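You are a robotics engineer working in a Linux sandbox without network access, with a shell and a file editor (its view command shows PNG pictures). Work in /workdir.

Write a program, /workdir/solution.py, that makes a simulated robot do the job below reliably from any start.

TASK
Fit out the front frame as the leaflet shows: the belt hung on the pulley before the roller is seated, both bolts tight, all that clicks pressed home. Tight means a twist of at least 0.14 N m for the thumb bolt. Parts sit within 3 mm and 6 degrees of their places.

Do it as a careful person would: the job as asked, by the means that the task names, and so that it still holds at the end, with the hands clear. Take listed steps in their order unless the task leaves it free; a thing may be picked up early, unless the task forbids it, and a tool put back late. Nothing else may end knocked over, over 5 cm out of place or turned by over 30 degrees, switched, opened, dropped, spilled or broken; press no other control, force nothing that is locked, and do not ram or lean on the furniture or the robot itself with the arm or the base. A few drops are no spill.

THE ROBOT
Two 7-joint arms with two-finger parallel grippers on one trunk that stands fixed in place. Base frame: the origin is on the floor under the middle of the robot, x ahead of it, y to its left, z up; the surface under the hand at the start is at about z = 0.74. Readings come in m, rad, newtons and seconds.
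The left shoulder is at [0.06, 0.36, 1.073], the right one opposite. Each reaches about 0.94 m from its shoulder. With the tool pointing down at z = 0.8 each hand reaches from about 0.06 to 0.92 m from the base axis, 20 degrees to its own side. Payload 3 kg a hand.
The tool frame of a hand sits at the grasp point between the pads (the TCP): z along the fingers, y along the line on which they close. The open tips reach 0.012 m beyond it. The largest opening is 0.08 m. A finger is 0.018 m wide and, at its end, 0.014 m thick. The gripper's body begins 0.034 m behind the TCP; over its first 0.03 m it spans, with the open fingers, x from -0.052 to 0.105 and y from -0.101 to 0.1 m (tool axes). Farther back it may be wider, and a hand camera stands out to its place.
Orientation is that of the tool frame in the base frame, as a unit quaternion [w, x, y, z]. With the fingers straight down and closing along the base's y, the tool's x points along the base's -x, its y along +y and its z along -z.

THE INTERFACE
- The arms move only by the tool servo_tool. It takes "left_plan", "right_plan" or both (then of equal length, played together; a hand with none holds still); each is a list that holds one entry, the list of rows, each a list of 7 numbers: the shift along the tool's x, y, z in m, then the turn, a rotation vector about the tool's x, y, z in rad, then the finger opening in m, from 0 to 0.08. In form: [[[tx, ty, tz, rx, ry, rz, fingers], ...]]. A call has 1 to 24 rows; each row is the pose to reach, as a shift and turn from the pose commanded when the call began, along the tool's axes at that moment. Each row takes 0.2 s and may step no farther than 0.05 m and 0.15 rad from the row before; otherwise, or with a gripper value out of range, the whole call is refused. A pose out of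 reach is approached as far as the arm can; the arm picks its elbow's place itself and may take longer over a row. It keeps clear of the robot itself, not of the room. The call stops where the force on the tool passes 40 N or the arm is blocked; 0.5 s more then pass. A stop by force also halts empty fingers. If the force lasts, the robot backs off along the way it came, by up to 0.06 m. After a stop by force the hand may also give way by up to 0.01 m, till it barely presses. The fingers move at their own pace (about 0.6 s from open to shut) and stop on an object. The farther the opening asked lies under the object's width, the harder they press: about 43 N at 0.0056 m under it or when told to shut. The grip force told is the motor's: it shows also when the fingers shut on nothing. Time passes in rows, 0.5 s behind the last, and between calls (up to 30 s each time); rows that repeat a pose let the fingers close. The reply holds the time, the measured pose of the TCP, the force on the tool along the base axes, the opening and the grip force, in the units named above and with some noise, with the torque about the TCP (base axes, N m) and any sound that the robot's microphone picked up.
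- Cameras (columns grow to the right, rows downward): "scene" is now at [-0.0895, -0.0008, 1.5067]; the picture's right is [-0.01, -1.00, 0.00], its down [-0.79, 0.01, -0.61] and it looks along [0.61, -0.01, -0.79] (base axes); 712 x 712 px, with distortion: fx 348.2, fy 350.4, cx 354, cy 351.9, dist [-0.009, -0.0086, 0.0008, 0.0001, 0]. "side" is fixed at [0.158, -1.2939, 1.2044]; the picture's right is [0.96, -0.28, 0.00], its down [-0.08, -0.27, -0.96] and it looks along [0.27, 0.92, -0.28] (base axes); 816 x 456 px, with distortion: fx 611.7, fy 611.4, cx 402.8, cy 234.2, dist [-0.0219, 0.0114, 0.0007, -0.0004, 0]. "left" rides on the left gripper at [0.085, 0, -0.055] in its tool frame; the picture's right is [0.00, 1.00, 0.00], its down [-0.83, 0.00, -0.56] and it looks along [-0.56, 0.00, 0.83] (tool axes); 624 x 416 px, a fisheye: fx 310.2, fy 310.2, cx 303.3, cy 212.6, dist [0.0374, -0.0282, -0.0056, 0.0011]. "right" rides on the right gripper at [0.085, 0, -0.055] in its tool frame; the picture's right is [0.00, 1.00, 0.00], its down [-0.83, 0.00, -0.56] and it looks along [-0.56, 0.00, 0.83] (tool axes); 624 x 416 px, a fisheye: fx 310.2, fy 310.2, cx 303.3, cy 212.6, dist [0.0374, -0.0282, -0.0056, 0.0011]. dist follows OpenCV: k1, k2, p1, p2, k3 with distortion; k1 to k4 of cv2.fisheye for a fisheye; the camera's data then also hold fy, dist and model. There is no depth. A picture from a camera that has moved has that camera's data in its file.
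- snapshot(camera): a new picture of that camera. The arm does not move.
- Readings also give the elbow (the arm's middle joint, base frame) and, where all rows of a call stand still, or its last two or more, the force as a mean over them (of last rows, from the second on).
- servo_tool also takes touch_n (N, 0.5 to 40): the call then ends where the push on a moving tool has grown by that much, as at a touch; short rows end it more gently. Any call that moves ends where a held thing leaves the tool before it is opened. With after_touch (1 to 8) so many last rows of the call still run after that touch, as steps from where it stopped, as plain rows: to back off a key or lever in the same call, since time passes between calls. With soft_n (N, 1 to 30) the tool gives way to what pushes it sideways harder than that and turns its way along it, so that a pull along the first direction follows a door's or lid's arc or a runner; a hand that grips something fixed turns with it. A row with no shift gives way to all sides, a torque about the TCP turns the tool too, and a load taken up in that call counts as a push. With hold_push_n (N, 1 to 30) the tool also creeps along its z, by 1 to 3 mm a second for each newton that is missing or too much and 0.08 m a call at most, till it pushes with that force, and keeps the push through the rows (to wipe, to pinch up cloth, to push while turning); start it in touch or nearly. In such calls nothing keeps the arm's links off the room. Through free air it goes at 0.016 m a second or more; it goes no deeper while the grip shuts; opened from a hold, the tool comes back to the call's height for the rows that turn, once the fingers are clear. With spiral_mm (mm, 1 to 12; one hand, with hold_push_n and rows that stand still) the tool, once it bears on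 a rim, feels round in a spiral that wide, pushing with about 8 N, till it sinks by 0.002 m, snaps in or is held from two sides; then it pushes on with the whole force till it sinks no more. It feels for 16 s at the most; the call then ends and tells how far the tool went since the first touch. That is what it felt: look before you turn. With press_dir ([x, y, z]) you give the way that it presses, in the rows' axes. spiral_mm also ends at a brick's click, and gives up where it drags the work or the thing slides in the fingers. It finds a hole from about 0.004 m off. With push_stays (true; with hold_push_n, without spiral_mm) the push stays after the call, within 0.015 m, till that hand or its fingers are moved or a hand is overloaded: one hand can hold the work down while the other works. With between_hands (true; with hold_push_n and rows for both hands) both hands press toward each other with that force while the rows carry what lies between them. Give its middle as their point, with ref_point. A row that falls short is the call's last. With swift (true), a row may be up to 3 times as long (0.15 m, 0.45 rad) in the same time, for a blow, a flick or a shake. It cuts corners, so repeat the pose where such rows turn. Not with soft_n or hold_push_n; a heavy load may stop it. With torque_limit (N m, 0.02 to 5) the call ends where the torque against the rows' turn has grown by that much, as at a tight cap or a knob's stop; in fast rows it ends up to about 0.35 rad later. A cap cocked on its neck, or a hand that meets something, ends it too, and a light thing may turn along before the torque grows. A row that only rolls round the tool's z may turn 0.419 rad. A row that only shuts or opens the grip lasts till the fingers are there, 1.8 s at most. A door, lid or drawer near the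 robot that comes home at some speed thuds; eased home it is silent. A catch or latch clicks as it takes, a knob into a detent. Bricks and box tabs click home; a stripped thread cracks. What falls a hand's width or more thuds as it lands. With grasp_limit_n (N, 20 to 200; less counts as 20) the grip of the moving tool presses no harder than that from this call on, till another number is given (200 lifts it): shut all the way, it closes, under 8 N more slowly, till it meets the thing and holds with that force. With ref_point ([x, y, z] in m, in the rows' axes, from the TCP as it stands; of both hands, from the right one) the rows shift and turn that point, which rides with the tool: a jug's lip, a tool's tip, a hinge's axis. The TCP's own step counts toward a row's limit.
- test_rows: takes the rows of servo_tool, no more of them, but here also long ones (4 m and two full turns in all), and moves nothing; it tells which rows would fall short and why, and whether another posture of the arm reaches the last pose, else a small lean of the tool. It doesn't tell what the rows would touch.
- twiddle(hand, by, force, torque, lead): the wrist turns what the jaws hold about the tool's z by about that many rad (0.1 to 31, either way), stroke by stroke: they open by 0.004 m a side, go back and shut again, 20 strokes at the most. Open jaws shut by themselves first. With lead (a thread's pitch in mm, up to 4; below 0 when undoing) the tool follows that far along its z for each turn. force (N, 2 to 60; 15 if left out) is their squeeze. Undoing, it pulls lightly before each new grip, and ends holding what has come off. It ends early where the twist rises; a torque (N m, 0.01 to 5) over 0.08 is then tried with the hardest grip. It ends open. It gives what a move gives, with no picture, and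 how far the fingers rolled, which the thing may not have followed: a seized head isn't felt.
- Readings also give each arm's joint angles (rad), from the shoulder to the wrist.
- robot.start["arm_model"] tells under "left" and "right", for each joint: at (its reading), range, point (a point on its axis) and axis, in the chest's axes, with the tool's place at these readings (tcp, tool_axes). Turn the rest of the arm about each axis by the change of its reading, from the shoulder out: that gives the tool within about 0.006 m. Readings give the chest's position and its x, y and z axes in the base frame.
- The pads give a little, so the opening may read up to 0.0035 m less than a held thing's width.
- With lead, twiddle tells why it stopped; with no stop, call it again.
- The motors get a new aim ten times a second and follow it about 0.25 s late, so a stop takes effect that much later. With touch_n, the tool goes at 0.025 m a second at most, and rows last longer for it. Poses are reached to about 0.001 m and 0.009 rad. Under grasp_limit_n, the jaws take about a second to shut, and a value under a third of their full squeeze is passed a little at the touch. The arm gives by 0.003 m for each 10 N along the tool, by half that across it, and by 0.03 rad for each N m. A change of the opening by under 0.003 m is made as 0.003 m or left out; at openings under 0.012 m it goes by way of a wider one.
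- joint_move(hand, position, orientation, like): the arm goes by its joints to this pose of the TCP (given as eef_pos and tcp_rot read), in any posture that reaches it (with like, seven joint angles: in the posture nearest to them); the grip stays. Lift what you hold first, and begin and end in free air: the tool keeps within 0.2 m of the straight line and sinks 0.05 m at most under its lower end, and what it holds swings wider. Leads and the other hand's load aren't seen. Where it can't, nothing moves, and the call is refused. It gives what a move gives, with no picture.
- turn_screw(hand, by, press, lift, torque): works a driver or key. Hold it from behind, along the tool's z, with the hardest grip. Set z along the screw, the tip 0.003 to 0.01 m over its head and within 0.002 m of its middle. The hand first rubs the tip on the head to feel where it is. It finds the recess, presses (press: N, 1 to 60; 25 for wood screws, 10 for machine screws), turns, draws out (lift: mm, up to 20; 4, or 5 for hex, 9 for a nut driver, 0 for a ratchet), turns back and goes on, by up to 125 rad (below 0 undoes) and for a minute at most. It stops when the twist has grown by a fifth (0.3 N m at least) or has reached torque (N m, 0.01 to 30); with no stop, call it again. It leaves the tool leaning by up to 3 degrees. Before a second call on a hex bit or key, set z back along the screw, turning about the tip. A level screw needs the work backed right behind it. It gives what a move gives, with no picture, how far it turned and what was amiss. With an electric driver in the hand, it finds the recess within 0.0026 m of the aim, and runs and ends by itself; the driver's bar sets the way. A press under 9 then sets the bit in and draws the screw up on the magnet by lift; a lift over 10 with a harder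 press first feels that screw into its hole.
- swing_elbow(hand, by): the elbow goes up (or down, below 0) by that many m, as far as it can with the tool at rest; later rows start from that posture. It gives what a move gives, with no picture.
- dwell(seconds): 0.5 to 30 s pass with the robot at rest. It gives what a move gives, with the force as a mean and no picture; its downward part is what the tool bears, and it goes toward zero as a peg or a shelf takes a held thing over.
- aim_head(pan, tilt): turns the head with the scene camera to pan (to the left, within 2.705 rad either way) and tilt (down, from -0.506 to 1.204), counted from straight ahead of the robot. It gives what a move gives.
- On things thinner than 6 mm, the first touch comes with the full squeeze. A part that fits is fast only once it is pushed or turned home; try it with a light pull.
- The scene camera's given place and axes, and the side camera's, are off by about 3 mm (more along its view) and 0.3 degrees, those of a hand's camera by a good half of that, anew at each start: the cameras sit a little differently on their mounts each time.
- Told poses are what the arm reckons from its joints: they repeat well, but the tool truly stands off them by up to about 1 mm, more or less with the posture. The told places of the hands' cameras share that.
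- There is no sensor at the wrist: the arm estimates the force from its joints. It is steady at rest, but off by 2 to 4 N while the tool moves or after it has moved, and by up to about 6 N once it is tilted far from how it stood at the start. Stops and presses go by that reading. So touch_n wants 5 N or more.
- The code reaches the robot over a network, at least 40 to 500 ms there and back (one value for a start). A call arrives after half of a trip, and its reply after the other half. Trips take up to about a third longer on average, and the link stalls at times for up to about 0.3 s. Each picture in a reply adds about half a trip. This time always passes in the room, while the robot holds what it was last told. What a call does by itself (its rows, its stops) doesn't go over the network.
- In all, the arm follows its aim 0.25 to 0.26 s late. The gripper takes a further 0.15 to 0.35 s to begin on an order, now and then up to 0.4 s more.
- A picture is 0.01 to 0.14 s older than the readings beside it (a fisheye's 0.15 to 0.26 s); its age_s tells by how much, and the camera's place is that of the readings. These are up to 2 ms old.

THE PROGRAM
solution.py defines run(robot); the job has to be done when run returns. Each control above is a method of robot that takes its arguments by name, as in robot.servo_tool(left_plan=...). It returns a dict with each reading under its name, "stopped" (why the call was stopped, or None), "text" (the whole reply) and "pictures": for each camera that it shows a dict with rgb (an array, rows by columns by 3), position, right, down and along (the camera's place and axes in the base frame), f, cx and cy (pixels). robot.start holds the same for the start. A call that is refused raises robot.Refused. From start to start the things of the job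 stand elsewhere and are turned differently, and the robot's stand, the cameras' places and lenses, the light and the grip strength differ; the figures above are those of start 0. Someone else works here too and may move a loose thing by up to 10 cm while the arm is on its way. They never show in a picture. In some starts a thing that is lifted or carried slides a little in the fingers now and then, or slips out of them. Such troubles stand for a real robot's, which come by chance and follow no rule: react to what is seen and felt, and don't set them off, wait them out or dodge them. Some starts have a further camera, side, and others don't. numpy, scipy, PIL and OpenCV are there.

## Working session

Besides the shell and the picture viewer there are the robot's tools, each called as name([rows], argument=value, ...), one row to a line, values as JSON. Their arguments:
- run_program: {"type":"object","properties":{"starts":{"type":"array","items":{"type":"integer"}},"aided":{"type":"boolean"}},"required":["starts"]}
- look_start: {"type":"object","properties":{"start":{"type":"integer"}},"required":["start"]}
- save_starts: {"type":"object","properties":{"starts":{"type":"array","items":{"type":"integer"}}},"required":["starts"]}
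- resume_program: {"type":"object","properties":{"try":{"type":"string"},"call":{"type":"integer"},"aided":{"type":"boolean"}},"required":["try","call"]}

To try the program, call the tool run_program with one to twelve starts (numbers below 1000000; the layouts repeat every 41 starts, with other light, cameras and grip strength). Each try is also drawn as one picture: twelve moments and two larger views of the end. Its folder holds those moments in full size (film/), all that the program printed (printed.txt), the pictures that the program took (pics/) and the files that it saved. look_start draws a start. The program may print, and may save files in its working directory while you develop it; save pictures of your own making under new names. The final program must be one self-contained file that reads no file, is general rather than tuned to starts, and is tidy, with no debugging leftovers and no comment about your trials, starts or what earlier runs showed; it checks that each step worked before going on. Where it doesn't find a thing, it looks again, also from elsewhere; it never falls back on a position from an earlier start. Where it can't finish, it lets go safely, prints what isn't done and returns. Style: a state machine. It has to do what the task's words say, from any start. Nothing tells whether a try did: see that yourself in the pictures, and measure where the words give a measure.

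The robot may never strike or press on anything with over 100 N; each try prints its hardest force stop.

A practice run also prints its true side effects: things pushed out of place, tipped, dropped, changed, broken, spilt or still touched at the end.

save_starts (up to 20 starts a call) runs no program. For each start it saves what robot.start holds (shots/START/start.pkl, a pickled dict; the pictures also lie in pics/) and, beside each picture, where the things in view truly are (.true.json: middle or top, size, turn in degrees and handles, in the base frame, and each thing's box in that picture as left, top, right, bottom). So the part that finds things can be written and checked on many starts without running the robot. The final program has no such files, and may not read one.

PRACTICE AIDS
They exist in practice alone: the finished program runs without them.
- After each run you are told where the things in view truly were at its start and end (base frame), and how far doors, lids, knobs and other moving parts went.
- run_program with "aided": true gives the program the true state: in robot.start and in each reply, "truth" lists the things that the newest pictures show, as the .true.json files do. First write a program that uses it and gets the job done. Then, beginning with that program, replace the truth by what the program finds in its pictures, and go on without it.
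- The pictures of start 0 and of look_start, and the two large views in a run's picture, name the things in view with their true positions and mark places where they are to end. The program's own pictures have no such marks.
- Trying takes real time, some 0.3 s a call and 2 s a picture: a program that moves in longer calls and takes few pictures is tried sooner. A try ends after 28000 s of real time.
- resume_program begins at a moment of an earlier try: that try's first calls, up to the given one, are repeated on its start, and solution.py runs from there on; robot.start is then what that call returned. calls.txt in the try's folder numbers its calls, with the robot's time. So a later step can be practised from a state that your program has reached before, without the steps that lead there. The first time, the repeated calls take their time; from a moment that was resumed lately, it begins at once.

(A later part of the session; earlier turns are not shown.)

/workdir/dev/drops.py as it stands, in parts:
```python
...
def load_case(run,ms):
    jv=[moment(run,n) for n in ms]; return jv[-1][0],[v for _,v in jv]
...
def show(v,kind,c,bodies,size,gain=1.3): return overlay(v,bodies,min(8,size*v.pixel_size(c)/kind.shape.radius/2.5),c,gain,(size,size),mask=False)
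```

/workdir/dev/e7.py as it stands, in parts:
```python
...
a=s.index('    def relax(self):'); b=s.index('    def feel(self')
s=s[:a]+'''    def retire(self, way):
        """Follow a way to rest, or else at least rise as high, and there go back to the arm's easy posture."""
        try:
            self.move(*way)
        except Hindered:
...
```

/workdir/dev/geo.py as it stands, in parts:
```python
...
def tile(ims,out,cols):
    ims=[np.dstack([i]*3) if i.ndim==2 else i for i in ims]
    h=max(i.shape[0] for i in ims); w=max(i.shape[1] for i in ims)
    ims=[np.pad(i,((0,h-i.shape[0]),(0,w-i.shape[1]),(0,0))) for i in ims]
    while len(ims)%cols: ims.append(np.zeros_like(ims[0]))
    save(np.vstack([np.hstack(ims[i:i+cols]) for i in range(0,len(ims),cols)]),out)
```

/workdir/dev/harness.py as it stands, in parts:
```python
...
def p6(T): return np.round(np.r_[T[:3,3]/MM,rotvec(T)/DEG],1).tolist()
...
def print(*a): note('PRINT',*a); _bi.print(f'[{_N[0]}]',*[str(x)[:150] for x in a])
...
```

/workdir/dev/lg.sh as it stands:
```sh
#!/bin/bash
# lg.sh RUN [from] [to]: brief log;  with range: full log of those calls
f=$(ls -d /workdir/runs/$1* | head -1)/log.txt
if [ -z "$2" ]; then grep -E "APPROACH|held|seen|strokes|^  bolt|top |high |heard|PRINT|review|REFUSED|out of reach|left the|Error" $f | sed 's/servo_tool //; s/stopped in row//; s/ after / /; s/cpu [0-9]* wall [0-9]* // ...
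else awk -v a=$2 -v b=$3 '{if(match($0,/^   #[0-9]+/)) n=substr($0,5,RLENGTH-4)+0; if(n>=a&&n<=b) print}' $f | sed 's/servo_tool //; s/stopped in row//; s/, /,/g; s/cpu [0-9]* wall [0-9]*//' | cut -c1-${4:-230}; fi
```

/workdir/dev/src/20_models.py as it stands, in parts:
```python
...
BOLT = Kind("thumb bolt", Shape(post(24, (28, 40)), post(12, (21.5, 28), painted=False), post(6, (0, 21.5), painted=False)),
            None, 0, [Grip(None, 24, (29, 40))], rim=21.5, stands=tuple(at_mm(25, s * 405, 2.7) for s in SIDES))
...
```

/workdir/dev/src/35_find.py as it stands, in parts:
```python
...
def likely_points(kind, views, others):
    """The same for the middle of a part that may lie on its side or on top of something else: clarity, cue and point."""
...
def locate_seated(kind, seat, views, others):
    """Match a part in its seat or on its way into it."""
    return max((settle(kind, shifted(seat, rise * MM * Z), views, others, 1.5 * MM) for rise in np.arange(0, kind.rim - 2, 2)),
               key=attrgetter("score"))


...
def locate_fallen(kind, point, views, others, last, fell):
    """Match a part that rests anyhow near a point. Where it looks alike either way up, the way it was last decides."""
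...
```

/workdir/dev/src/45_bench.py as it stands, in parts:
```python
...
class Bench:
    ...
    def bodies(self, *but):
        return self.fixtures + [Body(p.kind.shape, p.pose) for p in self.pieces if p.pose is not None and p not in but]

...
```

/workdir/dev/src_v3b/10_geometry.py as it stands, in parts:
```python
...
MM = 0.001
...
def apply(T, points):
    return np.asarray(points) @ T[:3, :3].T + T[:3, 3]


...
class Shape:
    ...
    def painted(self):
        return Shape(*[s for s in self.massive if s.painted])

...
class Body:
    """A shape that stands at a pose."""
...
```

```bash
cd /workdir/dev; cat src/50_plan.py
```

```text
# ------------------------------------------------------------------ choosing grasps

HOVER, LIFT, MOST_LEAN = 70 * MM, 25 * MM, 56 * DEG
OVER_ROLLER_END = tool_pose((0, -170 * MM, 144 * MM), 90 * DEG)
LEANS = np.array([0, -10, 10, -20, 20, -30, 28, -40, 35, -48, 42]) * DEG
REGRASP = 20    # the cost of having to set a part down and take it again
SLIDES = np.array([-25, 25, -50, 50, -75, 75]) * MM
# How a hand may be off a loose part: turned about the vertical and about its own x, and shifted along its y.
SKEWS = np.r_[grid(ticks(45, 9), (0, -10, 10, -20, 20, -27, 27), 0),
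              grid(ticks(45, 15), ticks(20, 10), (-28, -20, -10, 10, 20, 28))] * (DEG, DEG, MM)


@dataclass
class Access:
    """How a hand gets to a pose from above: the poses on the way back up, and how far the fingers are open."""
    cost: float = np.inf
    way: list = None
    opening: float = 0


@dataclass
class Transfer:
    """How a hand takes a piece and where it leaves it. The hold is the tool's pose in the piece's axes."""
    cost: float = np.inf
    hand: Hand = None
    piece: Piece = None
    hold: np.ndarray = None
    width: float = 0
    pick: Access = None
    goal: np.ndarray = None
    put: Access = None
    aside: bool = False
    hitches: int = 0

    @property
    def load(self):
        """Points of the piece in the tool's axes."""
        return apply(inverse(self.hold), self.piece.kind.shape.skin)


@cache
def holds(kind):
    """The ways to hold a kind of part, as cost, hold and width, the handiest first."""
    found = []
    for (rank, grip), lean, back, high in itertools.product(enumerate(kind.grips), LEANS, (0, 5 * MM), (0, 1)):
        spare = grip.band[1] - grip.band[0] - 8 - 5 * abs(np.sin(lean))
        if (back and not lean) or (high and spare < 4) or ((lean or high) and kind in (ROLLER, BOLT)):
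            continue
        height = (grip.band[0] + high * spare + 9 * (np.cos(lean) + abs(np.sin(lean)))) * MM
        hold = tool_pose((-np.sign(lean) * back, 0, height), 0, lean) @ pose(-3 * MM * Z)
        found.append((2 * rank + abs(lean) / (14 * DEG) + 400 * back + 4 * high,
                      pose(grip.balance * MM * Y, (grip.turn or 0) * DEG * Z) @ hold, grip.width * MM))
    return sorted(found, key=itemgetter(0))


def effort(hand, tool):
    """The cost of a pose for the arm alone."""
    strain = max(hand.strain(tool), hand.strain(shifted(tool, max(0.13 - tool[2, 3], 0) * Z)))
    turn = abs(hand.posture(tool)[-1] - hand.posture(hand.aim)[-1])
    failures = sum(distance_between(tool, T) < 40 * MM and angle_between(tool, T) < 16 * DEG for T in hand.failed_at)
    if strain > 1 or failures > 1 or tool[2, 2] > -np.cos(MOST_LEAN):
        return np.inf
    return 10 * max(strain - 0.8, 0) + 0.3 * turn + 4 * failures


def way_up(hand, tool, opening, bodies, target=None):
    """The access to one pose. To get a target out from under something, the hand may first draw back or slide level."""
    best = Access()
    if room([tool], opening, bodies) < 1.2 * MM or (spare := arm_room(hand, tool, bodies)) < 0:
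        return best
    ahead = unit(tool[:3, 0] * (1, 1, 0))
    for first in [0 * Z, -25 * MM * tool[:3, 2], *np.outer(SLIDES, ahead)] if target else [0 * Z]:
        count = round(np.linalg.norm(first) / (12.5 * MM))
        cost = (count and 2 + count / 2) + max(3 - spare / (12 * MM), 0)
        if cost >= best.cost:
            break
        leg = [2 * MM * Z + share * first for share in np.linspace(0, 1, 1 + count) if count]
        shifts = leg + [first + height * MM * Z for height in (6, 14, 24, 36, 50, 70, 95, 130)]
        poses, above = [shifted(tool, shift) for shift in shifts], shifted(tool, first + HOVER * Z)
        gap = room(poses, opening, bodies)
        if target and gap > 1.5 * MM:
            points = apply(target.pose, target.shape.skin[::3])
            points = points[points[:, 2] > target.top - 8 * MM]
            gap = min(gap, gaps(points + np.array(shifts)[:, None], bodies, 5 * MM).min() + 2 * MM,
                      2 * room([tool, *poses[:-4]], opening, [target]))
            cost += 4 * hidden(apply(above, hand.lens[:3, 3]), points, bodies).mean() ** 2
        cost += max(6 - gap / MM, 0)
        if gap > 1.5 * MM and cost < best.cost:
            best = Access(cost, [tool, *poses[:len(leg):2], above], opening)
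    return best


def best_access(hand, tools, openings, bodies, target=None, limit=np.inf):
    """The cheapest access to any of some poses, with the first of the openings that there is room for."""
    best = Access()
    options = [(effort(hand, tool) + 2 * rank, tool, opening) for tool in tools for rank, opening in enumerate(openings)]
    for cost, tool, opening in sorted(options, key=itemgetter(0)):
        if cost >= min(best.cost, limit):
            break
        access = way_up(hand, tool, opening, bodies, target)
        access.cost += cost
        best = min(best, access, key=attrgetter("cost"))
    return best


def put_access(hand, kind, tools, openings, bodies, limit=np.inf):
    """The cheapest access for setting a part down. It begins where the part is just clear of its seat."""
    access = best_access(hand, tools, np.minimum(openings, FULL_OPENING), bodies, limit=limit)
    if access.way:
        access.way[-1] = shifted(access.way[0], (kind.rim - kind.let_go + 12) * MM * Z)
    return access


def plan_transfer(hands, piece, goal, bodies):
    """The cheapest way to bring a piece to a goal in one go."""
    best, kind = Transfer(), piece.kind
    for (cost, hold, width), hand in itertools.product(holds(kind), hands):
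        pick = best_access(hand, [piece.pose @ turn @ hold for turn in kind.turns], [width + 12 * MM, width + 6 * MM],
                           bodies, Body(kind.shape, piece.pose), best.cost - cost)
        if cost + pick.cost < best.cost:
            put = put_access(hand, kind, [goal @ turn @ hold for turn in kind.turns], [width + 7 * MM, width + 4 * MM],
                             bodies, best.cost - cost - pick.cost)
            if cost + pick.cost + put.cost < best.cost:
                best = Transfer(cost + pick.cost + put.cost, hand, piece, hold, width, pick, put.way[0] @ inverse(hold), put)
    return best


def belt_way(goal, hold):
    """The tool's poses from where the belt is on the pulley back to where it is clear of the roller's end."""
    tool = goal @ hold
    return [shifted(turned(tool, row[3] * DEG * Z, tool[:3, 3]), row[:3] * MM) for row in BELT_WAY[::-1] - BELT_WAY[-1]]


def plan_threading(hands, piece, roller, bodies):
    """A way to take the belt by its wall, slanting, so that a quarter turn stands it up in front of the pulley."""
    hold = tool_pose((48.2 * MM, 0, 14.5 * MM), 90 * DEG, -45 * DEG) @ pose(-3 * MM * Z)
    tools = [piece.pose @ roll @ turn @ hold for roll in BELT.rolls for turn in BELT.turns]
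    goal, best = shifted(roller @ BELT_ON_PULLEY, BELT_WAY[-1, :3] * MM), Transfer()
    put = Access(0, belt_way(goal, hold), 9 * MM)
    for hand in (hand for hand in hands if hand.strain(goal @ hold) < 1):
        pick = best_access(hand, [tool for tool in tools if tool[2, 2] < -0.5], [20 * MM], bodies, Body(BELT.shape, piece.pose))
        best = min(best, Transfer(pick.cost, hand, piece, hold, 3 * MM, pick, goal, put), key=attrgetter("cost"))
    return best


def plan_rehanging(hands, piece, seat, bodies):
    """A way to take the belt by its two edges where it is round the roller, and to shift it into the groove."""
    alike, best = [roll @ turn for roll in BELT.rolls for turn in BELT.turns], Transfer()
    goal = min((seat @ turn for turn in alike), key=lambda place: angle_between(place, piece.pose))
    for lean, hand, turn, yaw in itertools.product((15 * DEG, 45 * DEG, 75 * DEG), hands, alike, (0, np.pi)):
        pads = tool_pose((42 + 9 * (np.cos(lean) + np.sin(lean))) * MM * X, 0, -lean)
        hold = turn @ pose(BELT.shape.centre, -90 * DEG * X) @ pads @ pose(-3 * MM * Z, yaw * Z)
        cost = 4 * lean + 8 * (1 + (piece.pose @ hold)[2, 2]) + 2 * (hand.side == LEFT)
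        pick = best_access(hand, [piece.pose @ hold], [24 * MM, 16 * MM], bodies, limit=best.cost - cost)
        if pick.way:
            tools = [tool for tool in goal @ np.array(BELT.turns) @ hold if angle_between(tool, pick.way[0]) < 70 * DEG]
            put = best_access(hand, tools, [18 * MM], bodies)
            if cost + pick.cost + put.cost < best.cost:
                best = Transfer(cost + pick.cost + put.cost, hand, piece, hold, 9 * MM, pick, put.way[0] @ inverse(hold), put)
    return best


def off_edge(points):
    """How far points are inside the table's edge."""
    return (TABLE.high - TABLE.centre - np.abs(points - TABLE.centre))[..., :2].min(-1)


def free_spots(hand, body, bodies):
    """Some places on the table with room for a part and for a hand around it, the more open and nearer ones first."""
    spots, things = FLOOR[::3, 8:-8:3].reshape(-1, 3), [b for b in bodies if b.shape is not TABLE]
    low, high = (gaps(spots * (1, 1, 0) + height * MM * Z, things, 0.13) for height in (10, 70))
    merits = low + high + np.minimum(off_edge(spots), 0.12) - 0.12 * np.linalg.norm(spots - body.centre, axis=1)
    roomy, chosen = np.min([low, high, off_edge(spots) - 30 * MM], 0) > body.shape.radius + 20 * MM, []
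    for spot in spots[roomy][np.argsort(-merits[roomy])]:
        if not spot[2] and all(np.linalg.norm(spot - other) > 50 * MM for other in chosen) and effort(hand, tool_pose(spot)) < 2:
            chosen.append(spot)
    return chosen[:10]


def clears_table(tools, openings):
    """Which of these poses keep the hand off the table, with a lean that the wrist can take."""
    fingers, rest = ((tools[:, 2, :3] @ shape.corners.T).min(1) + tools[:, 2, 3] for shape in gripper(0))
    return (fingers - np.abs(tools[:, 2, 1]) * openings / 2 > 2 * MM) & (rest > 5 * MM) & (tools[:, 2, 2] < -np.cos(MOST_LEAN))


@cache
def rests(kind):
    """Poses over the origin to leave a part in, with their costs: on a face, or leaning so little that it falls
    onto that face. Each quarter turn off upright means another regrasp."""
    found, angles = [], np.arange(-360, 361, 3) * DEG
    for axis in X, Y:
        poses = [resting(kind.shape, pose(turn=angle * axis)) for angle in angles]
        heights = apply_each(poses, kind.shape.painted.centre[None])[:, 0, 2]
        peaks, faces = (argrelextrema(heights, compare, order=3)[0] for compare in (np.greater_equal, np.less))
        for face in faces[np.abs(angles[faces]) < 181 * DEG]:
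            quarters = round(abs(angles[face]) / (90 * DEG))
            for brink in peaks[peaks < face].max(), peaks[peaks > face].min():
                steps = abs(brink - face)
                found += [(REGRASP * quarters + 12 * k / steps, poses[face + k * np.sign(brink - face)])
                          for k in range(1 if kind.stands and not quarters else 1 + min(round(0.55 * steps), 11))]
    return sorted(found, key=itemgetter(0))


def pad_contact(points, depths):
    """Where a pad that comes down y meets some points, which lie so deep inside its outline in mm, and the cost
    of that contact: the shorter and the nearer to the pad's edge, the higher."""
    level = points[:, 1].max()
    face = (points[:, 1] > level - 0.05 * MM) & (depths > 0.5)
    if not face.any() or depths[face].max() < 1.5:
        return level, np.inf
    length = np.linalg.norm(np.ptp(points[face], axis=0)) / MM
    return level, max(14 - length, 0) / 1.5 + 1.5 * max(5 - depths[face].max(), 0)


@cache
def pinches(kind):
    """All ways to hold a part by two opposite faces: the holds, widths, costs and least costs of leaving it."""
    skin = np.concatenate([solid.skin(max(1.5 * MM, kind.shape.radius / 25)) for solid in kind.shape.massive])
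    found = []
    for facing, lean in itertools.product((0 * Z, 90 * DEG * X, 90 * DEG * Z)[:2 + kind.ways_round], range(0, 360, 5)):
        middle = pose(kind.shape.painted.centre, facing) @ tool_pose(0 * Z, 0, lean * DEG)
        points = apply(inverse(middle), skin)
        for x in ticks(15, 3):
            strip = points[np.abs(points[:, 0] / MM - x) < 11]
            for z in range(-36, 7, 3):
                depths = 9 - np.abs(strip[:, ::2] / MM - (x, z)).max(1)
                near = depths > -2
                if near.any():
                    (high, one), (low, other) = (pad_contact(side * strip[near], depths[near]) for side in SIDES)
                    hold, cost = middle @ pose((x * MM, (high - low) / 2, (z - 3) * MM)), max(one, other)
                    found += [(hold, high + low, cost + np.hypot(x, z) / 15)] if cost < 12 and 10 * MM < high + low < 77 * MM else []
    holds, widths, costs = map(np.array, zip(*found))
    leaving = np.min([np.where(clears_table(rest @ holds, widths), cost, np.inf) for cost, rest in rests(kind)], 0)
    order = np.argsort(costs + leaving)[:np.isfinite(leaving).sum()]
    return holds[order], widths[order], costs[order], leaving[order]


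def can_be_righted(hands, kind, place, bodies):
    """Whether a hand can lean in over the top end of a part that lies on its side."""
    tool = tool_pose(apply(place, kind.shape.centre) + 10 * MM * Z, np.arctan2(place[1, 2], place[0, 2]), -42 * DEG)
    return any(best_access(hand, [tool], [FULL_OPENING / 2], bodies).cost < 5 for hand in hands)


def plan_rest(hands, transfer, body, bodies, limit=np.inf):
    """The transfer carried on to a free stand or a free spot on the table, where it leaves the piece as upright as it can."""
    hand, kind, hold, spots = transfer.hand, transfer.piece.kind, transfer.hold, free_spots(transfer.hand, body, bodies)
    possible = [(cost, rest) for cost, rest in rests(kind) if cost < limit and clears_table((rest @ hold)[None], transfer.width)]
    for cost, rest in possible[::2]:
        if kind.stands and tilt_of(rest) < 1 * DEG:
            stands = sorted(kind.stands, key=lambda stand: distance_between(stand, body.pose))
            choices = ([stand @ turn for turn in kind.turns] for stand in stands if fits(kind, stand, bodies))
        else:
            choices = ([pose(spot, yaw * DEG * Z) @ rest for yaw in range(0, 360, 20)] for spot in spots)
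        for goals in choices:
            if abs(rest[2, 2]) < 0.7:
                goals = [goal for goal in goals if can_be_righted(hands, kind, goal, bodies)]
            put = put_access(hand, kind, [goal @ hold for goal in goals], [transfer.width + 12 * MM], bodies)
            if put.way:
                return replace(transfer, cost=transfer.cost + cost, goal=put.way[0] @ inverse(hold), put=put, aside=True)
    return Transfer()


def seems_free(tools, openings, bodies):
    """A quick check of many poses, each with its opening: at which the hand seems to keep off the bodies."""
    free = np.ones(len(tools), bool)
    for every, (shape, gap, travel) in itertools.product((37, 5), zip(gripper(0), (1.5 * MM, 4.5 * MM), (0.5, 0))):
        if free.any():
            points = shape.skin[::every]
            outward = travel * np.sign(points[:, 1:2]) * tools[free, None, :3, 1] * openings[free, None, None]
            free[free] = gaps(apply_each(tools[free], points) + outward, bodies, 5 * MM).min(1) > gap
    return free


def loose_grasps(kind, place, bodies):
    """Grasps of a part that there seems to be room for, the most promising first, as: cost with and without the
    leaving, tool pose, hold, width and the opening needed. They may be askew, since the fingers draw the part in."""
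    holds, widths, costs, leaving = pinches(kind)
    options, alike = [], np.array([place @ turn @ roll for turn in kind.turns for roll in kind.rolls[::3]])
    rises = np.einsum("aj,hjk->hak", alike[:, 2, :3], holds[:, :3, :3])
    which, way = np.nonzero((rises[..., 2] < -0.5) & (np.abs(rises[..., 1]) < 0.6))
    pads = alike[way] @ holds[which] @ pose(3 * MM * Z)
    distinct = np.unique(np.round(pads / MM + 0.123), axis=0, return_index=True)[1]
    for yaw, tip, off in SKEWS[(SKEWS[:, 0] == 0) | (not kind.spins(place))]:
        some = distinct[::1 + len(distinct) // 1200] if yaw or tip or off else distinct
        tools, k = pads[some], which[some]
        tools[:, :3, :3] = pose(turn=yaw * Z)[:3, :3] @ tools[:, :3, :3]
        tools, wide = tools @ pose(off * Y, tip * X) @ pose(-3 * MM * Z), widths[k] + np.abs([yaw, tip, off]) @ (16 * MM, 8 * MM, 2)
        cost = costs[k] + 3 * (1 + tools[:, 2, 2]) + np.abs([yaw / (7 * DEG), tip / (2 * DEG), off / (5 * MM)]).sum()
        able = clears_table(tools, wide + 6 * MM) & (wide < FULL_OPENING - 3 * MM)
        options.append([column[able] for column in (cost, tools, k, wide)])
    cost, tools, k, wide = map(np.concatenate, zip(*options))
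    for batch in np.array_split(np.argsort(cost + leaving[k]), 1 + len(k) // 500):
        for i in batch[seems_free(tools[batch], np.minimum(wide[batch] + 6 * MM, FULL_OPENING), bodies)]:
            yield cost[i] + leaving[k[i]], cost[i], tools[i], holds[k[i]], widths[k[i]], wide[i]


def plan_aside(hands, piece, bodies):
    """A way to bring a piece that has fallen over or is hard to get at to where it stands free and more upright."""
    body, best, tries = Body(piece.kind.shape, piece.pose), Transfer(), Counter()
    for promise, cost, tool, hold, width, wide in loose_grasps(piece.kind, piece.pose, bodies):
        if promise > best.cost - 2 or tries.total() > 1500:
            break
        attitude = tuple(np.round(5 * tool[:3, 1:3]).flat)
        if tries[attitude] < 3 and room([hold], width + 5 * MM, [Body(body.shape, ORIGIN)]) > 1.7 * MM:
            tries[attitude] += 1
            openings = [w for w in np.minimum(wide + np.array([12, 6]) * MM, FULL_OPENING) if room([tool], w, [body]) > 1 * MM]
            for hand in hands:
                pick = best_access(hand, [tool], openings, bodies, body, best.cost - promise)
                if promise + pick.cost < best.cost - 1:
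                    taken = Transfer(cost + pick.cost, hand, piece, hold, width, pick)
                    best = min(best, plan_rest(hands, taken, body, bodies, best.cost - taken.cost), key=attrgetter("cost"))
                    tries[attitude] += 30
    return best


def plan_belt(hands, piece, roller, bodies):
    """A way to thread the belt on, or else to bring it to a spot from which that can be done."""
    best = plan_threading(hands, piece, roller, bodies)
    for spot in free_spots(hands[-1], Body(BELT.shape, piece.pose), bodies):
        if not best.hand and plan_threading(hands, replace(piece, pose=pose(spot)), roller, bodies).cost < 6:
            best = replace(plan_transfer(hands, piece, pose(spot), bodies), aside=True)
    return best


def plan_return(hands, roller, bodies):
    """A way to lay the roller back on its cradle. The hand leans one way to take it and the other way to leave it,
    so as to turn its flats toward level. Before it lifts, it draws the roller to where that has most room to rise."""
    def headroom(T):
        rising = apply(T, ROLLER.shape.skin) + np.outer((15, 30, 45), MM * Z)[:, None]
        return gaps(rising, bodies, 8 * MM).min() - 0.1 * np.linalg.norm(apply(T - roller.pose, ROLLER.shape.corners), axis=1).max()

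    (_, plumb, width), best, most = holds(ROLLER)[0], Transfer(), 24 * DEG
    roll = np.arctan2(-roller.pose[2, 0], roller.pose[2, 2])
    clear = max((shifted(turned(roller.pose, yaw * DEG * Z, roller.pose[:3, 3]), x * MM * X)
                 for x, yaw in grid(ticks(10, 2), ticks(3, 1))), key=headroom)
    for hand, lean, yaw in itertools.product(hands, ticks(most, most / 3), (0, np.pi)):
        hold, left = pose(turn=(lean - roll) * Y) @ plumb @ pose(turn=yaw * Z), roll - lean - np.clip(roll - lean, -most, most)
        goal = CRADLE @ pose(turn=left * Y)
        pick = best_access(hand, [roller.pose @ hold], [width + 30 * MM, width + 16 * MM], bodies)
        put = put_access(hand, ROLLER, [goal @ hold], [width + 7 * MM], bodies)
        cost = pick.cost + put.cost + 20 * abs(left) + abs(lean)
        if cost < best.cost:
            pick.way[1:] = [shifted(clear @ hold, height * Z) for height in (3 * MM, HOVER)]
            best = Transfer(cost, hand, roller, hold, width, pick, goal, put, aside=True)
    return best


def plan_step(hands, bench, piece, seat):
    """The next transfer on a piece's way to its seat: straight there if that can be done, or else to a better place
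    first. What is in the way is moved: a loose part aside, the roller along its cradle and back again for the belt."""
    def plan_among(bodies):
        direct = plan_transfer(hands, piece, shifted(seat, piece.kind.let_go * MM * Z), bodies)
        return direct if direct.hand else plan_aside(hands, piece, bodies)

    def slide_to(place):
        return replace(plan_transfer(hands, roller, place, bench.bodies(roller)), aside=True)

    roller = bench.roller
    if not (roller.fitted or in_line(roller.pose, CRADLE) or in_line(roller.pose, ROLLER_SEAT)):
        return plan_return(hands, roller, bench.bodies(roller))
    if piece.kind is BELT:
        if round_roller(piece.pose, roller.pose) or roller.fitted:
            return plan_rehanging(hands, piece, seat, bench.bodies(piece))
        if distance_between(roller.pose, CRADLE) > 3 * MM:
            return slide_to(CRADLE)
        return plan_belt(hands, piece, roller.pose, bench.bodies(piece))
    best, away = plan_among(bench.bodies(piece)), shifted(CRADLE, -np.sign(piece.pose[1, 3]) * ROLLER_PLAY * Y)
    if best.cost < 12 or best.hand and not best.aside or piece is roller:
        return best
    if in_line(roller.pose, CRADLE) and plan_among([*bench.bodies(piece, roller), Body(ROLLER.shape, away)]).cost < best.cost - 3:
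        return slide_to(away)
    for other in bench.loose if not best.hand else ():
        if other is not piece and other.kind not in (BELT, ROLLER) and distance_between(other.pose, piece.pose) < 0.1:
            if plan_among(bench.bodies(piece, other)).hand:
                best = min(best, plan_aside(hands, other, bench.bodies(other)), key=attrgetter("cost"))
    return best


def press_access(hand, point, bodies):
    """The cheapest access that sets the tips of the shut fingers on a point."""
    for lean in LEANS:
        tools = [tool_pose(point, yaw, lean) @ at_mm(-9 * np.sign(lean), 0, -12) for yaw in np.arange(0, 360, 15) * DEG]
        access = best_access(hand, tools, [0], bodies)
        if access.way:
            return access
    raise Hindered("no room to press it home")
```

```bash
cd /workdir/dev; ls -d ../*/ | head -20; ls ../runs 2>/dev/null | tail -12; cat br.sh f.sh; sed -n 1,200p drops.py | head -120
```

```text
../dev/
../pics/
../runs/
../shots/
../start0/
032_start26
032_start28
033_start22
034_start22
035_start29
035_start30
035_start31
035_start33
035_start34
035_start35
035_start36
035_start37
#!/bin/bash
# br.sh RUN from to : one line per event
f=$(ls -d /workdir/runs/$1* | head -1)/log.txt
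awk -v a=${2:-0} -v b=${3:-99999} '{if(match($0,/^   #[0-9]+/)) n=substr($0,5,RLENGTH-4)+0; if(n>=a&&n<=b) print n": "$0}' $f | grep -E ": (== APPROACH|  examined|INJECT|PRINT|  seen|held|  high|  top|  seated|.*Error|.*REFUSED)" | sed -E 's/cpu [0-9]* wall [0-9]* //; s/after #[0-9]+ //; s/np.float64//g; s/, /,/g; s/\.0\b//g; s/-0\b([^.])/0\1/g; s/== APPROACH/>/; s/(examined [a-z ]+) \[[^]]*\] centre/\1/; s/piece (\[[^,]*,[^,]*,[^,]*),[^]]*\]/\1]/; s/  +/ /g' | awk '/^[0-9]+: (seen|held|high|top|seated)/{sub(/^[0-9]+:/,""); printf "%s;",$0;next}{printf "\n%s",$0}' | cut -c1-${4:-260}; echo
#!/bin/bash
./lg.sh $1 $2 $3 260 | grep -v -E "test_rows|snapshot|search|leads|^== (REC|CHO|SEA)|registered|review|match |stand " | sed -E 's/\(the readings are from after the stop\); the commanded pose.*//; s/ after #[0-9]+ try [0-9]+//; s/ \[0\.[0-9]+,0\.[0-9]+\]//; s/ t=[0-9]+//; s/\.0+\b//g; s/^ +//; s/the force on the tool passed its limit/LIMIT/; s/ \((left|right) hand\)//; s/rows=/r/; s/touch_n=/tn/' | cut -c1-${4:-190}; echo
from lib import *
import lib; lib.note=lambda *a:0
KINDS={k.name:k for k,_ in STEPS}
def cases(runs):
    for run in runs:
        for name,ns,ms,point,last in pickle.load(open(rundir(run)+'/drops.pkl','rb')): yield run,KINDS[name],ns,ms,point,last
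def load_case(run,ms):
    jv=[moment(run,n) for n in ms]; return jv[-1][0],[v for _,v in jv]
def label(im,t):
    im=np.ascontiguousarray(im); cv2.putText(im,t,(3,14),0,.45,(255,0,255),1,cv2.LINE_AA); return im
def show(v,kind,c,bodies,size,gain=1.3): return overlay(v,bodies,min(8,size*v.pixel_size(c)/kind.shape.radius/2.5),c,gain,(size,size),mask=False)
```

```bash
cd /workdir/dev; cat src/30_vision.py
```

```text
# ------------------------------------------------------------------ pictures

class View:
    """A picture with its lens, and the pose of its camera."""

    def __init__(self, picture):
        self.rgb = np.asarray(picture["rgb"], np.float32)
        self.fisheye = picture.get("model") == "fisheye"
        self.focal = np.array([picture["f"], picture.get("fy", picture["f"])])
        self.middle = np.array([picture["cx"], picture["cy"]])
        self.dist = np.array(picture.get("dist", np.zeros(5)), float)
        axes = np.array([picture["right"], picture["down"], picture["along"]]).T
        self.pose = self.told = pose(picture["position"], Rotation.from_matrix(axes).as_rotvec())
        self.usable = np.pad(np.ones(np.subtract(self.rgb.shape[:2], 10), np.float32), 5)
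        if self.fisheye:
            u, v = np.moveaxis((np.dstack(np.indices(self.usable.shape)[::-1]) - self.middle) / self.focal, 2, 0)
            self.usable[(np.hypot(u, v) > 1) | (v > 0.56 - 0.2 * u * u)] = 0     # the lens's rim and the hand's body
        self.shades = self.rgb / np.median(self.rgb, (0, 1))
        self.painted, self.frame_score = {}, 0

    @property
    def eye(self):
        return self.pose[:3, 3]

    def shrunk(self, times):
        """The same view with coarser pixels, in which edges draw from farther off."""
        small = copy(self)
        vars(small).pop("grain", None)
        small.rgb, small.shades, small.usable = (cv2.resize(image, None, fx=1 / times, fy=1 / times, interpolation=cv2.INTER_AREA)
                                                 for image in (self.rgb, self.shades, self.usable))
        small.focal, small.middle, small.painted = self.focal / times, (self.middle + 0.5) / times - 0.5, {}
        return small

    def pixel_size(self, point):
        return np.linalg.norm(point - self.eye, axis=-1) / self.focal[0]

    def project(self, points):
        x, y, z = np.moveaxis(apply(inverse(self.pose), points), -1, 0)
        k = self.dist
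        if self.fisheye:
            r = np.sqrt(x * x + y * y) + 1e-12
            angle = np.minimum(np.arctan2(r, z), 1.4)
            a = angle * angle
            scale = angle / r * (1 + a * (k[0] + a * (k[1] + a * (k[2] + a * k[3]))))
            u, v = x * scale, y * scale
        else:
            z = np.maximum(z, 0.5 * np.sqrt(x * x + y * y) + 1e-12)
            x, y = x / z, y / z
            a = x * x + y * y
            scale = 1 + a * (k[0] + a * (k[1] + a * k[4]))
            u = x * scale + 2 * k[2] * x * y + k[3] * (a + 2 * x * x)
            v = y * scale + 2 * k[3] * x * y + k[2] * (a + 2 * y * y)
        return np.stack([u, v], -1) * self.focal + self.middle

    def across(self, points, tangents):
        """Where edge points fall in the picture, and the direction across the edge there."""
        pixels = self.project(points)
        return pixels, unit(self.project(points + 1e-4 * tangents) - pixels)[..., ::-1] * (1, -1)

    @staticmethod
    def sample(image, pixels):
        flat = pixels.reshape(-1, 2).astype(np.float32)
        rows = np.pad(flat, ((0, 256 - len(flat) % 256), (0, 0))).reshape(-1, 256, 2)
        values = cv2.remap(image, rows, None, cv2.INTER_LINEAR).reshape((-1,) + image.shape[2:])
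        return values[:len(flat)].reshape(pixels.shape[:-1] + image.shape[2:])

    def shows(self, points, bodies):
        seen = self.sample(self.usable, self.project(points)) > 0.5
        seen[seen] = ~hidden(self.eye, points[seen], bodies)
        return seen

    def blind(self, solids, place):
        """Leave out what these solids cover."""
        for solid in solids:
            hull = cv2.convexHull(self.project(apply(place, solid.skin(10 * MM))).astype(np.int32))
            cv2.fillConvexPoly(self.usable, hull, 0)
            cv2.polylines(self.usable, [hull], True, 0, 9)

    def balance(self, table_points):
        """Express colours in shares of the table's, whose brightness changes slowly across the picture."""
        smooth = cv2.GaussianBlur(self.rgb, (0, 0), 0.8)
        pixels = self.project(table_points).astype(int)
        colours = smooth[pixels[:, 1], pixels[:, 0]] if len(pixels) > 20 else smooth[self.usable > 0]
        shades = smooth / np.median(colours, 0)
        found = shades[pixels[:, 1], pixels[:, 0]]
        plain = (np.ptp(found, axis=1) < 0.12) & (np.abs(found.mean(1) - 1) < 0.4)
        sums = np.zeros((smooth.shape[0] // 4 + 1, smooth.shape[1] // 4 + 1, 2), np.float32)
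        np.add.at(sums, tuple(pixels[plain].T[::-1] // 4), np.c_[found[plain].mean(1), np.ones(plain.sum())])
        sums = cv2.GaussianBlur(sums, (0, 0), 7) + 1e-3
        self.shades = shades / cv2.resize(sums[..., 0] / sums[..., 1], smooth.shape[1::-1])[..., None]

    def paint(self, paint):
        """How much each pixel looks like this paint, from 0 to 1."""
        if paint is RIBBED and paint not in self.painted:
            grey = np.log(self.shades.mean(2) + 0.1)
            ripple = np.minimum(np.abs(grey - cv2.GaussianBlur(grey, (0, 0), 2.5)) / 0.06, 1)
            self.painted[paint] = cv2.morphologyEx(cv2.GaussianBlur(ripple, (0, 0), 2), cv2.MORPH_OPEN, np.ones((19, 19)))
        elif paint not in self.painted:
            colour = np.array(paint.colour, np.float32)
            light = np.clip(self.shades @ colour / (colour @ colour), paint.darkest, paint.brightest)
            miss = ((self.shades - light[..., None] * colour) ** 2) @ np.ones(3, np.float32)
            self.painted[paint] = np.exp(-0.5 * miss / (0.07 + 0.25 * colour.std() * light) ** 2)
        return self.painted[paint]

    @cached_property
    def grain(self):
        """At each pixel the doubled direction across the edge there, the longer the clearer the edge is."""
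        smooth = cv2.GaussianBlur(np.sqrt(self.rgb + 20), (0, 0), 1.0)
        du, dv = cv2.Sobel(smooth, -1, 1, 0), cv2.Sobel(smooth, -1, 0, 1)
        uu, vv, uv = [a @ np.ones(3, np.float32) for a in (du * du, dv * dv, du * dv)]
        noise = 12 * np.percentile((uu + vv)[self.usable > 0], 25) + 0.3
        return (np.dstack([uu - vv, 2 * uv]) / (uu + vv + noise)[..., None]).astype(np.float32)

    def without(self, bodies, spacing, width):
        """The same view, blind in strips so many pixels wide along the lines that these bodies account for."""
        rest, free = copy(self), self.usable.copy()
        for body in bodies:
            points = apply(body.pose, body.shape.outline(apply(body.back, self.eye), spacing)[0])
            free[tuple(self.project(points[self.shows(points, [])]).astype(int).T[::-1])] = 0
        rest.usable, rest.grain = cv2.erode(free, np.ones((width, width))), self.grain
        return rest

    def strange(self, bodies):
        """How clear an edge there is near each pixel that none of the bodies accounts for."""
        bends = np.abs(cv2.Laplacian(cv2.GaussianBlur(np.sqrt(self.rgb.mean(2) + 40), (0, 0), 1.4), -1))
        edges = np.clip(bends / (5 * np.median(bends[self.usable > 0]) + 0.005) - 1, 0, 1)
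        return cv2.dilate(edges * self.without(bodies, 2 * MM, 11).usable, np.ones((9, 9)))

    def edge_offsets(self, pixels, normals, reach):
        """How far across each expected edge the picture shows one, and how clearly."""
        steps = ticks(reach + 1.5, 0.5)
        spots = (pixels[:, None, None] + steps[:, None, None] * normals[:, None, None]
                 + ticks(2, 1)[:, None] * (normals[:, ::-1] * (1, -1))[:, None, None])
        profile = self.sample(self.rgb, spots).mean(2)
        slope = np.linalg.norm(profile[:, 4:] - profile[:, :-4], axis=2)
        before, here, after, steps = slope[:, :-2], slope[:, 1:-1], slope[:, 2:], steps[3:-3]
        peaks = np.sqrt(np.maximum(here - 4, 0)) * (here >= before) * (here > after)
        best = np.arange(len(pixels)), (peaks * np.exp(-0.5 * (steps / (0.6 * reach)) ** 2)).argmax(1)
        bend = np.minimum(before[best] - 2 * here[best] + after[best], -1e-6)
        offsets = steps[best[1]] + np.clip(0.25 * (before[best] - after[best]) / bend, -0.5, 0.5)
        return offsets, (peaks[best] > 2) * np.minimum(here[best] / 25, 1)


class Sight:
    """What a view should show of a body: its lines, its painted inside and a rim around it, in its own axes."""

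    def __init__(self, view, body, others, paint=None):
        self.view, self.paint, shape = view, paint, body.shape
        pixel = view.pixel_size(body.centre)
        eye = apply(body.back, view.eye)
        self.spacing = 2 ** round(np.log2(max(2.5 * pixel, shape.radius / 60) / MM)) * MM
        points, tangents = shape.outline(eye, self.spacing)
        plain = np.abs((unit(points - eye) * tangents).sum(1)) < 0.93
        seen = plain & view.shows(apply(body.pose, points), others)
        self.points, self.tangents = points[seen], tangents[seen]
        self.share = seen.sum() / max(plain.sum(), 1)
        self.weight = self.share ** 2 / pixel * MM if seen.sum() > 5 else 0
        self.inside = self.around = np.zeros((0, 3))
        if paint and self.weight:
            self.spread(body, others, eye, pixel)

    def spread(self, body, others, eye, pixel):
        painted = body.shape.painted
        steps = np.linspace(-1, 1, 44) * (painted.radius + 4 * pixel + 2 * MM)
        plane = apply(pose(painted.centre, swing(Z, unit(eye - painted.centre))), grid(steps, steps, 0))
        rays = unit(plane - eye)
        depth = painted.hit(eye, rays, -0.5 * MM)
        inside = (eye + rays * np.minimum(depth, 9)[:, None])[depth < 9]
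        if self.paint.on_top:
            inside = inside[apply(body.pose, inside)[:, 2] > body.top - 2.5 * MM]
        for mark in (s for s in body.shape.solids if s.flat):
            inside = inside[mark.distance(inside) > 1.5 * MM]
        near, far = (np.isfinite(body.shape.hit(eye, rays, k * (pixel + 0.5 * MM))) for k in (1, 2.5))
        kept = [p[self.view.shows(apply(body.pose, p), others)] for p in (inside, plane[far & ~near])]
        self.inside, self.around = (p[::len(p) // 70 + 1] for p in kept)

    def scores(self, poses):
        """How well the picture agrees with the body at each of some poses that are turned much alike:
        up to 1 for its lines and up to 1 more for its paint."""
        view, every = self.view, len(self.points) // 400 + 1
        points, middle = self.points[::every], poses[len(poses) // 2]
        u, v = view.across(apply(middle, points), self.tangents[::every] @ middle[:3, :3].T)[1].T
        grain = view.sample(view.grain, view.project(apply_each(poses, points)))
        total = (grain[..., 0] @ (u * u - v * v) + grain[..., 1] @ (2 * u * v)) / len(points)
        for spots, worth in (self.inside, 1), (self.around, -0.5):
            if len(spots):
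                total += worth * view.sample(view.paint(self.paint), view.project(apply_each(poses, spots))).mean(1)
        return total if len(self.inside) else 2.5 * total


def sights_of(body, views, others, paint=None):
    """The best few sights of a body."""
    def promise(view):
        return view.shows(points, []).mean() / view.pixel_size(body.centre)

    sights, points = [], apply(body.pose, body.shape.skin[::len(body.shape.skin) // 60 + 1])
    for view in sorted(views, key=promise, reverse=True):
        if sum(s.share for s in sights) < 2.5 and promise(view):
            sights.append(Sight(view, body, others, paint))
    return [s for s in sights if s.weight]


def agreement(sights, poses):
    if not sights:
        return np.zeros(len(poses))
    return np.average([s.scores(poses) for s in sights], 0, [s.weight for s in sights])


def best_shift(sights, place, shifts):
    """The shift of a body that the pictures agree with most: that pose and its score."""
    poses = np.tile(place, (len(shifts), 1, 1))
    poses[:, :3, 3] += shifts
    scores = agreement(sights, poses)
    return poses[scores.argmax()], scores.max()


def spread_of(shift_mm, turn_deg):
    """The covariance of a pose from the standard deviations of its shifts and turns."""
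    return np.diag(np.r_[np.broadcast_to(shift_mm, 3) * MM, np.broadcast_to(turn_deg, 3) * DEG] ** 2)


def fit(sights, place, expected, spread, axes, reaches=(4, 3, 2.5, 2, 2)):
    """Pull the lines of a body, beginning at a place, onto the edges in the pictures. How far it may be from
    its expected pose is given as a covariance in some axes. Returns its pose and the covariance that is left."""
    stiffness, own = np.linalg.inv(spread), inverse(axes) @ expected
    first = inverse(axes) @ place @ inverse(own)
    step = np.r_[first[:3, 3], rotvec(first)]
    for reach in reaches:
        normal, pull = stiffness.copy(), -stiffness @ step
        for sight in sights:
            view, points = sight.view, apply(place, sight.points)
            pixels, normals = view.across(points, sight.tangents @ place[:3, :3].T)
            offsets, weights = view.edge_offsets(pixels, normals, reach)
            weights = weights / (1 + (4 * offsets / reach) ** 2) / (1 + len(points) / 200)
            slopes = np.stack([((view.project(points + 1e-5 * axis) - pixels) * normals).sum(1) / 1e-5
                               for axis in axes[:3, :3].T], 1)
            slopes = np.c_[slopes, np.cross(apply(inverse(axes), points), slopes)]
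            normal += slopes.T @ (slopes * weights[:, None])
            pull += slopes.T @ (weights * offsets)
        step += np.linalg.solve(normal, pull)
        place = axes @ pose(step[:3], step[3:]) @ own
    return place, np.linalg.inv(normal)


class Camera:
    """Learns from the frame's edges in each picture where the bench stands and how the camera sits."""

    PLAY = spread_of(0.4, 0.08)     # what is left unexplained from one posture to the next
    BENCH_SPREAD = spread_of((7, 7, 1), (0.08, 0.08, 0.8))

    def __init__(self, bench, mount_spread):
        self.bench, self.mount = bench, np.eye(4)
        self.spread = np.block([[self.BENCH_SPREAD, np.zeros((6, 6))], [np.zeros((6, 6)), mount_spread]])

    def register(self, view, others):
        """Give the view its pose in the bench axes. Returns the pose of the robot's base in them."""
        view.pose = inverse(self.bench) @ view.told @ self.mount
        lever = adjoint(view.pose)
        effect = np.hstack([np.eye(6), -lever])
        before = effect @ self.spread @ effect.T + lever @ self.PLAY @ lever.T
        sights = sights_of(Body(FRAME, ORIGIN), [view], others)
        doubt = np.sqrt(before[0, 0] + before[1, 1])
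        steps, results = ticks(2.5 * doubt, 0.25 * MM + doubt / 7), []
        for height in ticks(1.2 * np.sqrt(before[2, 2]), 2.5 * MM):
            place = pose(height * Z)
            for _ in range(2):
                place, _ = best_shift(sights, place, grid(steps, steps, 0))
                place, after = fit(sights, place, ORIGIN, before, ORIGIN, (6, 4, 3, 2.5, 2, 2))
            results.append((agreement(sights, [place])[0], place, after))
        view.frame_score, place, after = max(results, key=lambda result: result[0])
        gain = self.spread @ effect.T @ np.linalg.inv(before)
        change = gain @ np.r_[place[:3, 3], rotvec(place)]
        self.spread -= gain @ (before - after) @ gain.T
        self.bench, self.mount = self.bench @ pose(change[:3], change[3:6]), self.mount @ pose(change[6:9], change[9:])
        view.pose = inverse(place) @ view.pose
        view.dbg = (doubt, place, view.frame_score, sum(len(s.points) for s in sights))  #DBG
        return view.pose @ inverse(view.told @ self.mount)
```

```bash
cd /workdir/dev; ./f.sh 035_start30 396 414 170; ./f.sh 035_start31 386 402 170; ls ../runs/035_start30/pics | sed -n 1,3p; grep -n "def moment" -A14 lib.py; grep -n "def overlay" -A3 lib.py; grep -n "def look_list" -A8 lib.py
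```

```text
#396 right r24 p=[-41.9,-136.7,164.4] F=[-1,0,-1] w=79.5 g=0 
#397 right r16 p=[-16.7,-148,164.1] F=[-3,0,-1] w=79.5 g=0 
TRUE drive roller [-60,0,74] yaw -90 tilt 0
TRUE ribbed belt [-60,-163,60] yaw 0 tilt 90
examined belt [-59.8,-167.4,60.3,-65.7,-74.1,-74.1] centre [ -60. -163.   60.] tilt 89.81 1.47 0.70
belt off [0.2 0.7 0.3] 0.28
== ADVANCE belt 
== APPROACH thumb bolt  | right cost 0.48 piece [24.2,-405,2.7,0,-0,-0] hold [-0,0,41,0,-0,0] open 36 way 2 
#400 right r11 p=[24.7,-404.9,114.2] F=[0,2,-1] w=79.5 g=0 
TRUE thumb bolt [25,405,23] yaw -90 tilt 0
seen [0.5,0.3,-0,0,-0,0] 2.05 0.86
== GRASP thumb bolt 
#402 right r20 tn8 p=[24.7,-404.9,43.7] F=[1,1,1] w=36.3 g=0 
#403 right r6 p=[24.7,-404.9,43.7] F=[1,0,1] w=23.8 g=45 
== CARRY thumb bolt 
#404 right r6 p=[25,-404.7,68.3] F=[0,-1,-3] w=23.8 g=44 
#405 right r16 p=[20.3,-379.9,95.3] F=[0,-2,-2] w=0 g=31  4: the held thing left the tool; the commanded pose is now the measured one
PRINT thumb bolt,carry:  4: the held thing left the tool; the commanded pose is now the measured one
#406 right r6 p=[20.3,-379.8,95.4] F=[0,-2,-3] w=36 g=0 
#408 right r7 p=[9.4,-389.1,194.9] F=[0,0,-1] w=79.9 g=0 
#411 right r11 p=[69.5,-283.1,163.8] F=[-2,-2,-2] w=79.9 g=0 
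#414 right r12 p=[-168.8,-164.4,195.1] F=[0,0,-1] w=79.9 g=0 

#386 right r24 p=[-42.3,-136.8,163.9] F=[0,2,1] w=79.6 g=0 
#387 right r16 p=[-16.7,-146.6,163.4] F=[2,1,2] w=79.6 g=0 
TRUE drive roller [-60,0,74] yaw -90 tilt 0
TRUE ribbed belt [-60,-163,60] yaw 1 tilt 90
examined belt [-59.6,-167.8,60.4,-69.4,-68.5,-67.8] centre [ -60. -163.   60.] tilt 89.87 1.47 0.72
belt off [0.4 0.4 0.4] 0.66
== ADVANCE belt 
== APPROACH thumb bolt  | right cost 0.48 piece [24.3,-404.7,2.7,-0,0,0] hold [-0,0,41,0,-0,0] open 36 way 2 
#390 right r11 p=[24.3,-405,114.4] F=[0,0,1] w=79.6 g=0 
TRUE thumb bolt [25,405,23] yaw -90 tilt 0
seen [0.5,-0.2,-0,-0,-0,-0] 2 0.86
== GRASP thumb bolt 
#392 right r20 tn8 p=[24.8,-404.7,43.9] F=[0,2,2] w=35.7 g=0 
#393 right r6 p=[24.8,-404.8,43.9] F=[0,2,2] w=23.8 g=27 
== CARRY thumb bolt 
#394 right r6 p=[24.4,-405.1,69.2] F=[0,1,1] w=0 g=21  5: the held thing left the tool; the commanded pose is now the measured one
PRINT thumb bolt,carry:  5: the held thing left the tool; the commanded pose is now the measured one
#395 right r6 p=[24.5,-405.2,69.2] F=[0,0,1] w=36 g=0 
#397 right r8 p=[110.2,-389.7,194.5] F=[2,0,2] w=79.6 g=0 
#400 right r11 p=[70.1,-284.4,163.1] F=[0,1,0] w=79.6 g=0 

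000_left.json
000_left.png
000_right.json
93:def moment(run,n):
94-    vp,name,rd,d,state,org=pickle.loads(zlib.decompress(looks(run)[n])); job=_load(d,{},_Robot(),rd); job.state=state; job.org=org
95-    h=[h for h in job.hands if h.name==name][0]; v=loadview(picture_of(run,n)); v.pose=vp; v.blind(gripper(round(h.width/MM))[0].solids,h.pose)
96-    table = FLOOR[::2, ::2].reshape(-1, 3) * (1, 1, 0) + 2 * MM * Z
97-    v.balance(table[v.shows(table, job.bench.bodies())]); v.hand=h
98-    return job,v
99-def true_pose(job,kind,near):
100-    c=[t for t in job.readings.get('truth') or () if t['name'].split()[-1]==kind.name.split()[-1]]
101-    if c:
102-        t=min(c,key=lambda t:np.linalg.norm(np.array(t['centre'])-job.org-near[:3,3])); return (np.array(t['centre'])-job.org),t['yaw'],t['tilt']
103-def raw_view(run,n,org=(.5,-.015,.74),w=80,bodies=()):
104-    v=loadview(picture_of(run,n)); B=Bench().bodies()+list(bodies); cam=Camera(pose(org),spread_of((1.5,1.5,3),.2)); cam.spread[:6,:6]=spread_of(1,.05)
105-    v.blind(gripper(w)[0].solids,v.told@inverse(LENS)); cam.register(v,B[1:])
106-    table = FLOOR[::2, ::2].reshape(-1, 3) * (1, 1, 0) + 2 * MM * Z
107-    v.balance(table[v.shows(table,B)]); return v
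10:def overlay(v,bodies,k=1,crop=None,gain=1.0,size=None,mask=True,others=()):
11-    im=v.rgb*gain
12-    if mask: im=im*(0.6+0.4*v.usable[...,None])+(1-v.usable[...,None])*np.array([40,0,40])
13-    im=cv2.resize((255*np.clip(im/255,0,1)**0.8).astype(np.uint8),None,fx=k,fy=k,interpolation=cv2.INTER_CUBIC)
86:def look_list(run): return [(n,pickle.loads(zlib.decompress(b))[4]) for n,b in looks(run).items()]
87-def job_at(run,n):
88-    st=pickle.load(open(rundir(run)+'/states.pkl','rb')); name,d,org=pickle.loads(zlib.decompress(st[max(k for k in st if k<=n)]))
89-    rd={}; job=_load(d,{},_Robot(),rd)
90-    for h in job.hands:
91-        x,y,z,w=Rotation.from_matrix(h.told_aim[:3,:3]).as_quat(); rd.update({h.name+'_eef_pos':h.told_aim[:3,3],h.name+'_tcp_rot':[w,x,y,z],h.name+'_width':h.opening})
92-    return job
93-def moment(run,n):
94-    vp,name,rd,d,state,org=pickle.loads(zlib.decompress(looks(run)[n])); job=_load(d,{},_Robot(),rd); job.state=state; job.org=org
```

```bash
cd /workdir/dev; cat > t40.py <<'E'
from drops import *
ims=[]
for run,ns in (('035_start30',(409,412)),('035_start31',(398,401))):
    job,vs=load_case(run,ns); B=job.bench.bodies()
    st=BOLT.stands[1]
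    m=locate_seated(BOLT,st,vs,B); print(run,'seated',p6(m.pose),m.score,m.share)
    f=locate_fallen(BOLT,apply(st,BOLT.shape.painted.centre),vs,B,None,True); print('fallen',p6(f.pose),f.score,f.share)
    print([(round(s,2),(p/MM).round().tolist()) for s,c,p in sorted(likely_points(BOLT,vs,B),key=itemgetter(0))[::-1][:8]])
    for v in vs:
        ims+= [show(v,BOLT,apply(st,BOLT.shape.centre),[],300), show(v,BOLT,apply(st,BOLT.shape.centre),[Body(BOLT.shape,f.pose)],300)]
tile(ims,'/tmp/a.png',4)
E
OMP_NUM_THREADS=1 python t40.py
```

```text
035_start30 seated [  25.36 -406.59    2.7    -0.      0.      0.  ] 0.015892076243374152 1.0
fallen [  26.13 -402.92   17.58   26.41   15.21  -82.83] 1.653071957762452 1.0
[(np.float64(0.41), [227.0, -112.0, 12.0]), (np.float64(0.39), [131.0, -130.0, 12.0]), (np.float64(0.38), [332.0, -464.0, 12.0]), (np.float64(0.35), [-190.0, -464.0, 12.0]), (np.float64(0.35), [227.0, -112.0, 12.0]), (np.float64(0.34), [-242.0, -298.0, 12.0]), (np.float64(0.34), [-242.0, -379.0, 12.0]), (np.float64(0.33), [-238.0, -460.0, 12.0])]
035_start31 seated [  25.06 -404.5     2.73   -0.     -0.     -0.  ] 1.7266773161797788 0.9827586206896551
fallen [  23.45 -404.43    0.11   -0.      0.      0.  ] 1.6502148750627241 0.9827586206896551
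[(np.float64(0.41), [-73.0, -100.0, 12.0]), (np.float64(0.4), [236.0, -130.0, 12.0]), (np.float64(0.4), [134.0, -130.0, 12.0]), (np.float64(0.38), [332.0, -127.0, 12.0]), (np.float64(0.36), [-190.0, -464.0, 12.0]), (np.float64(0.35), [338.0, -460.0, 12.0]), (np.float64(0.35), [-242.0, -379.0, 12.0]), (np.float64(0.34), [-73.0, -100.0, 12.0])]
```

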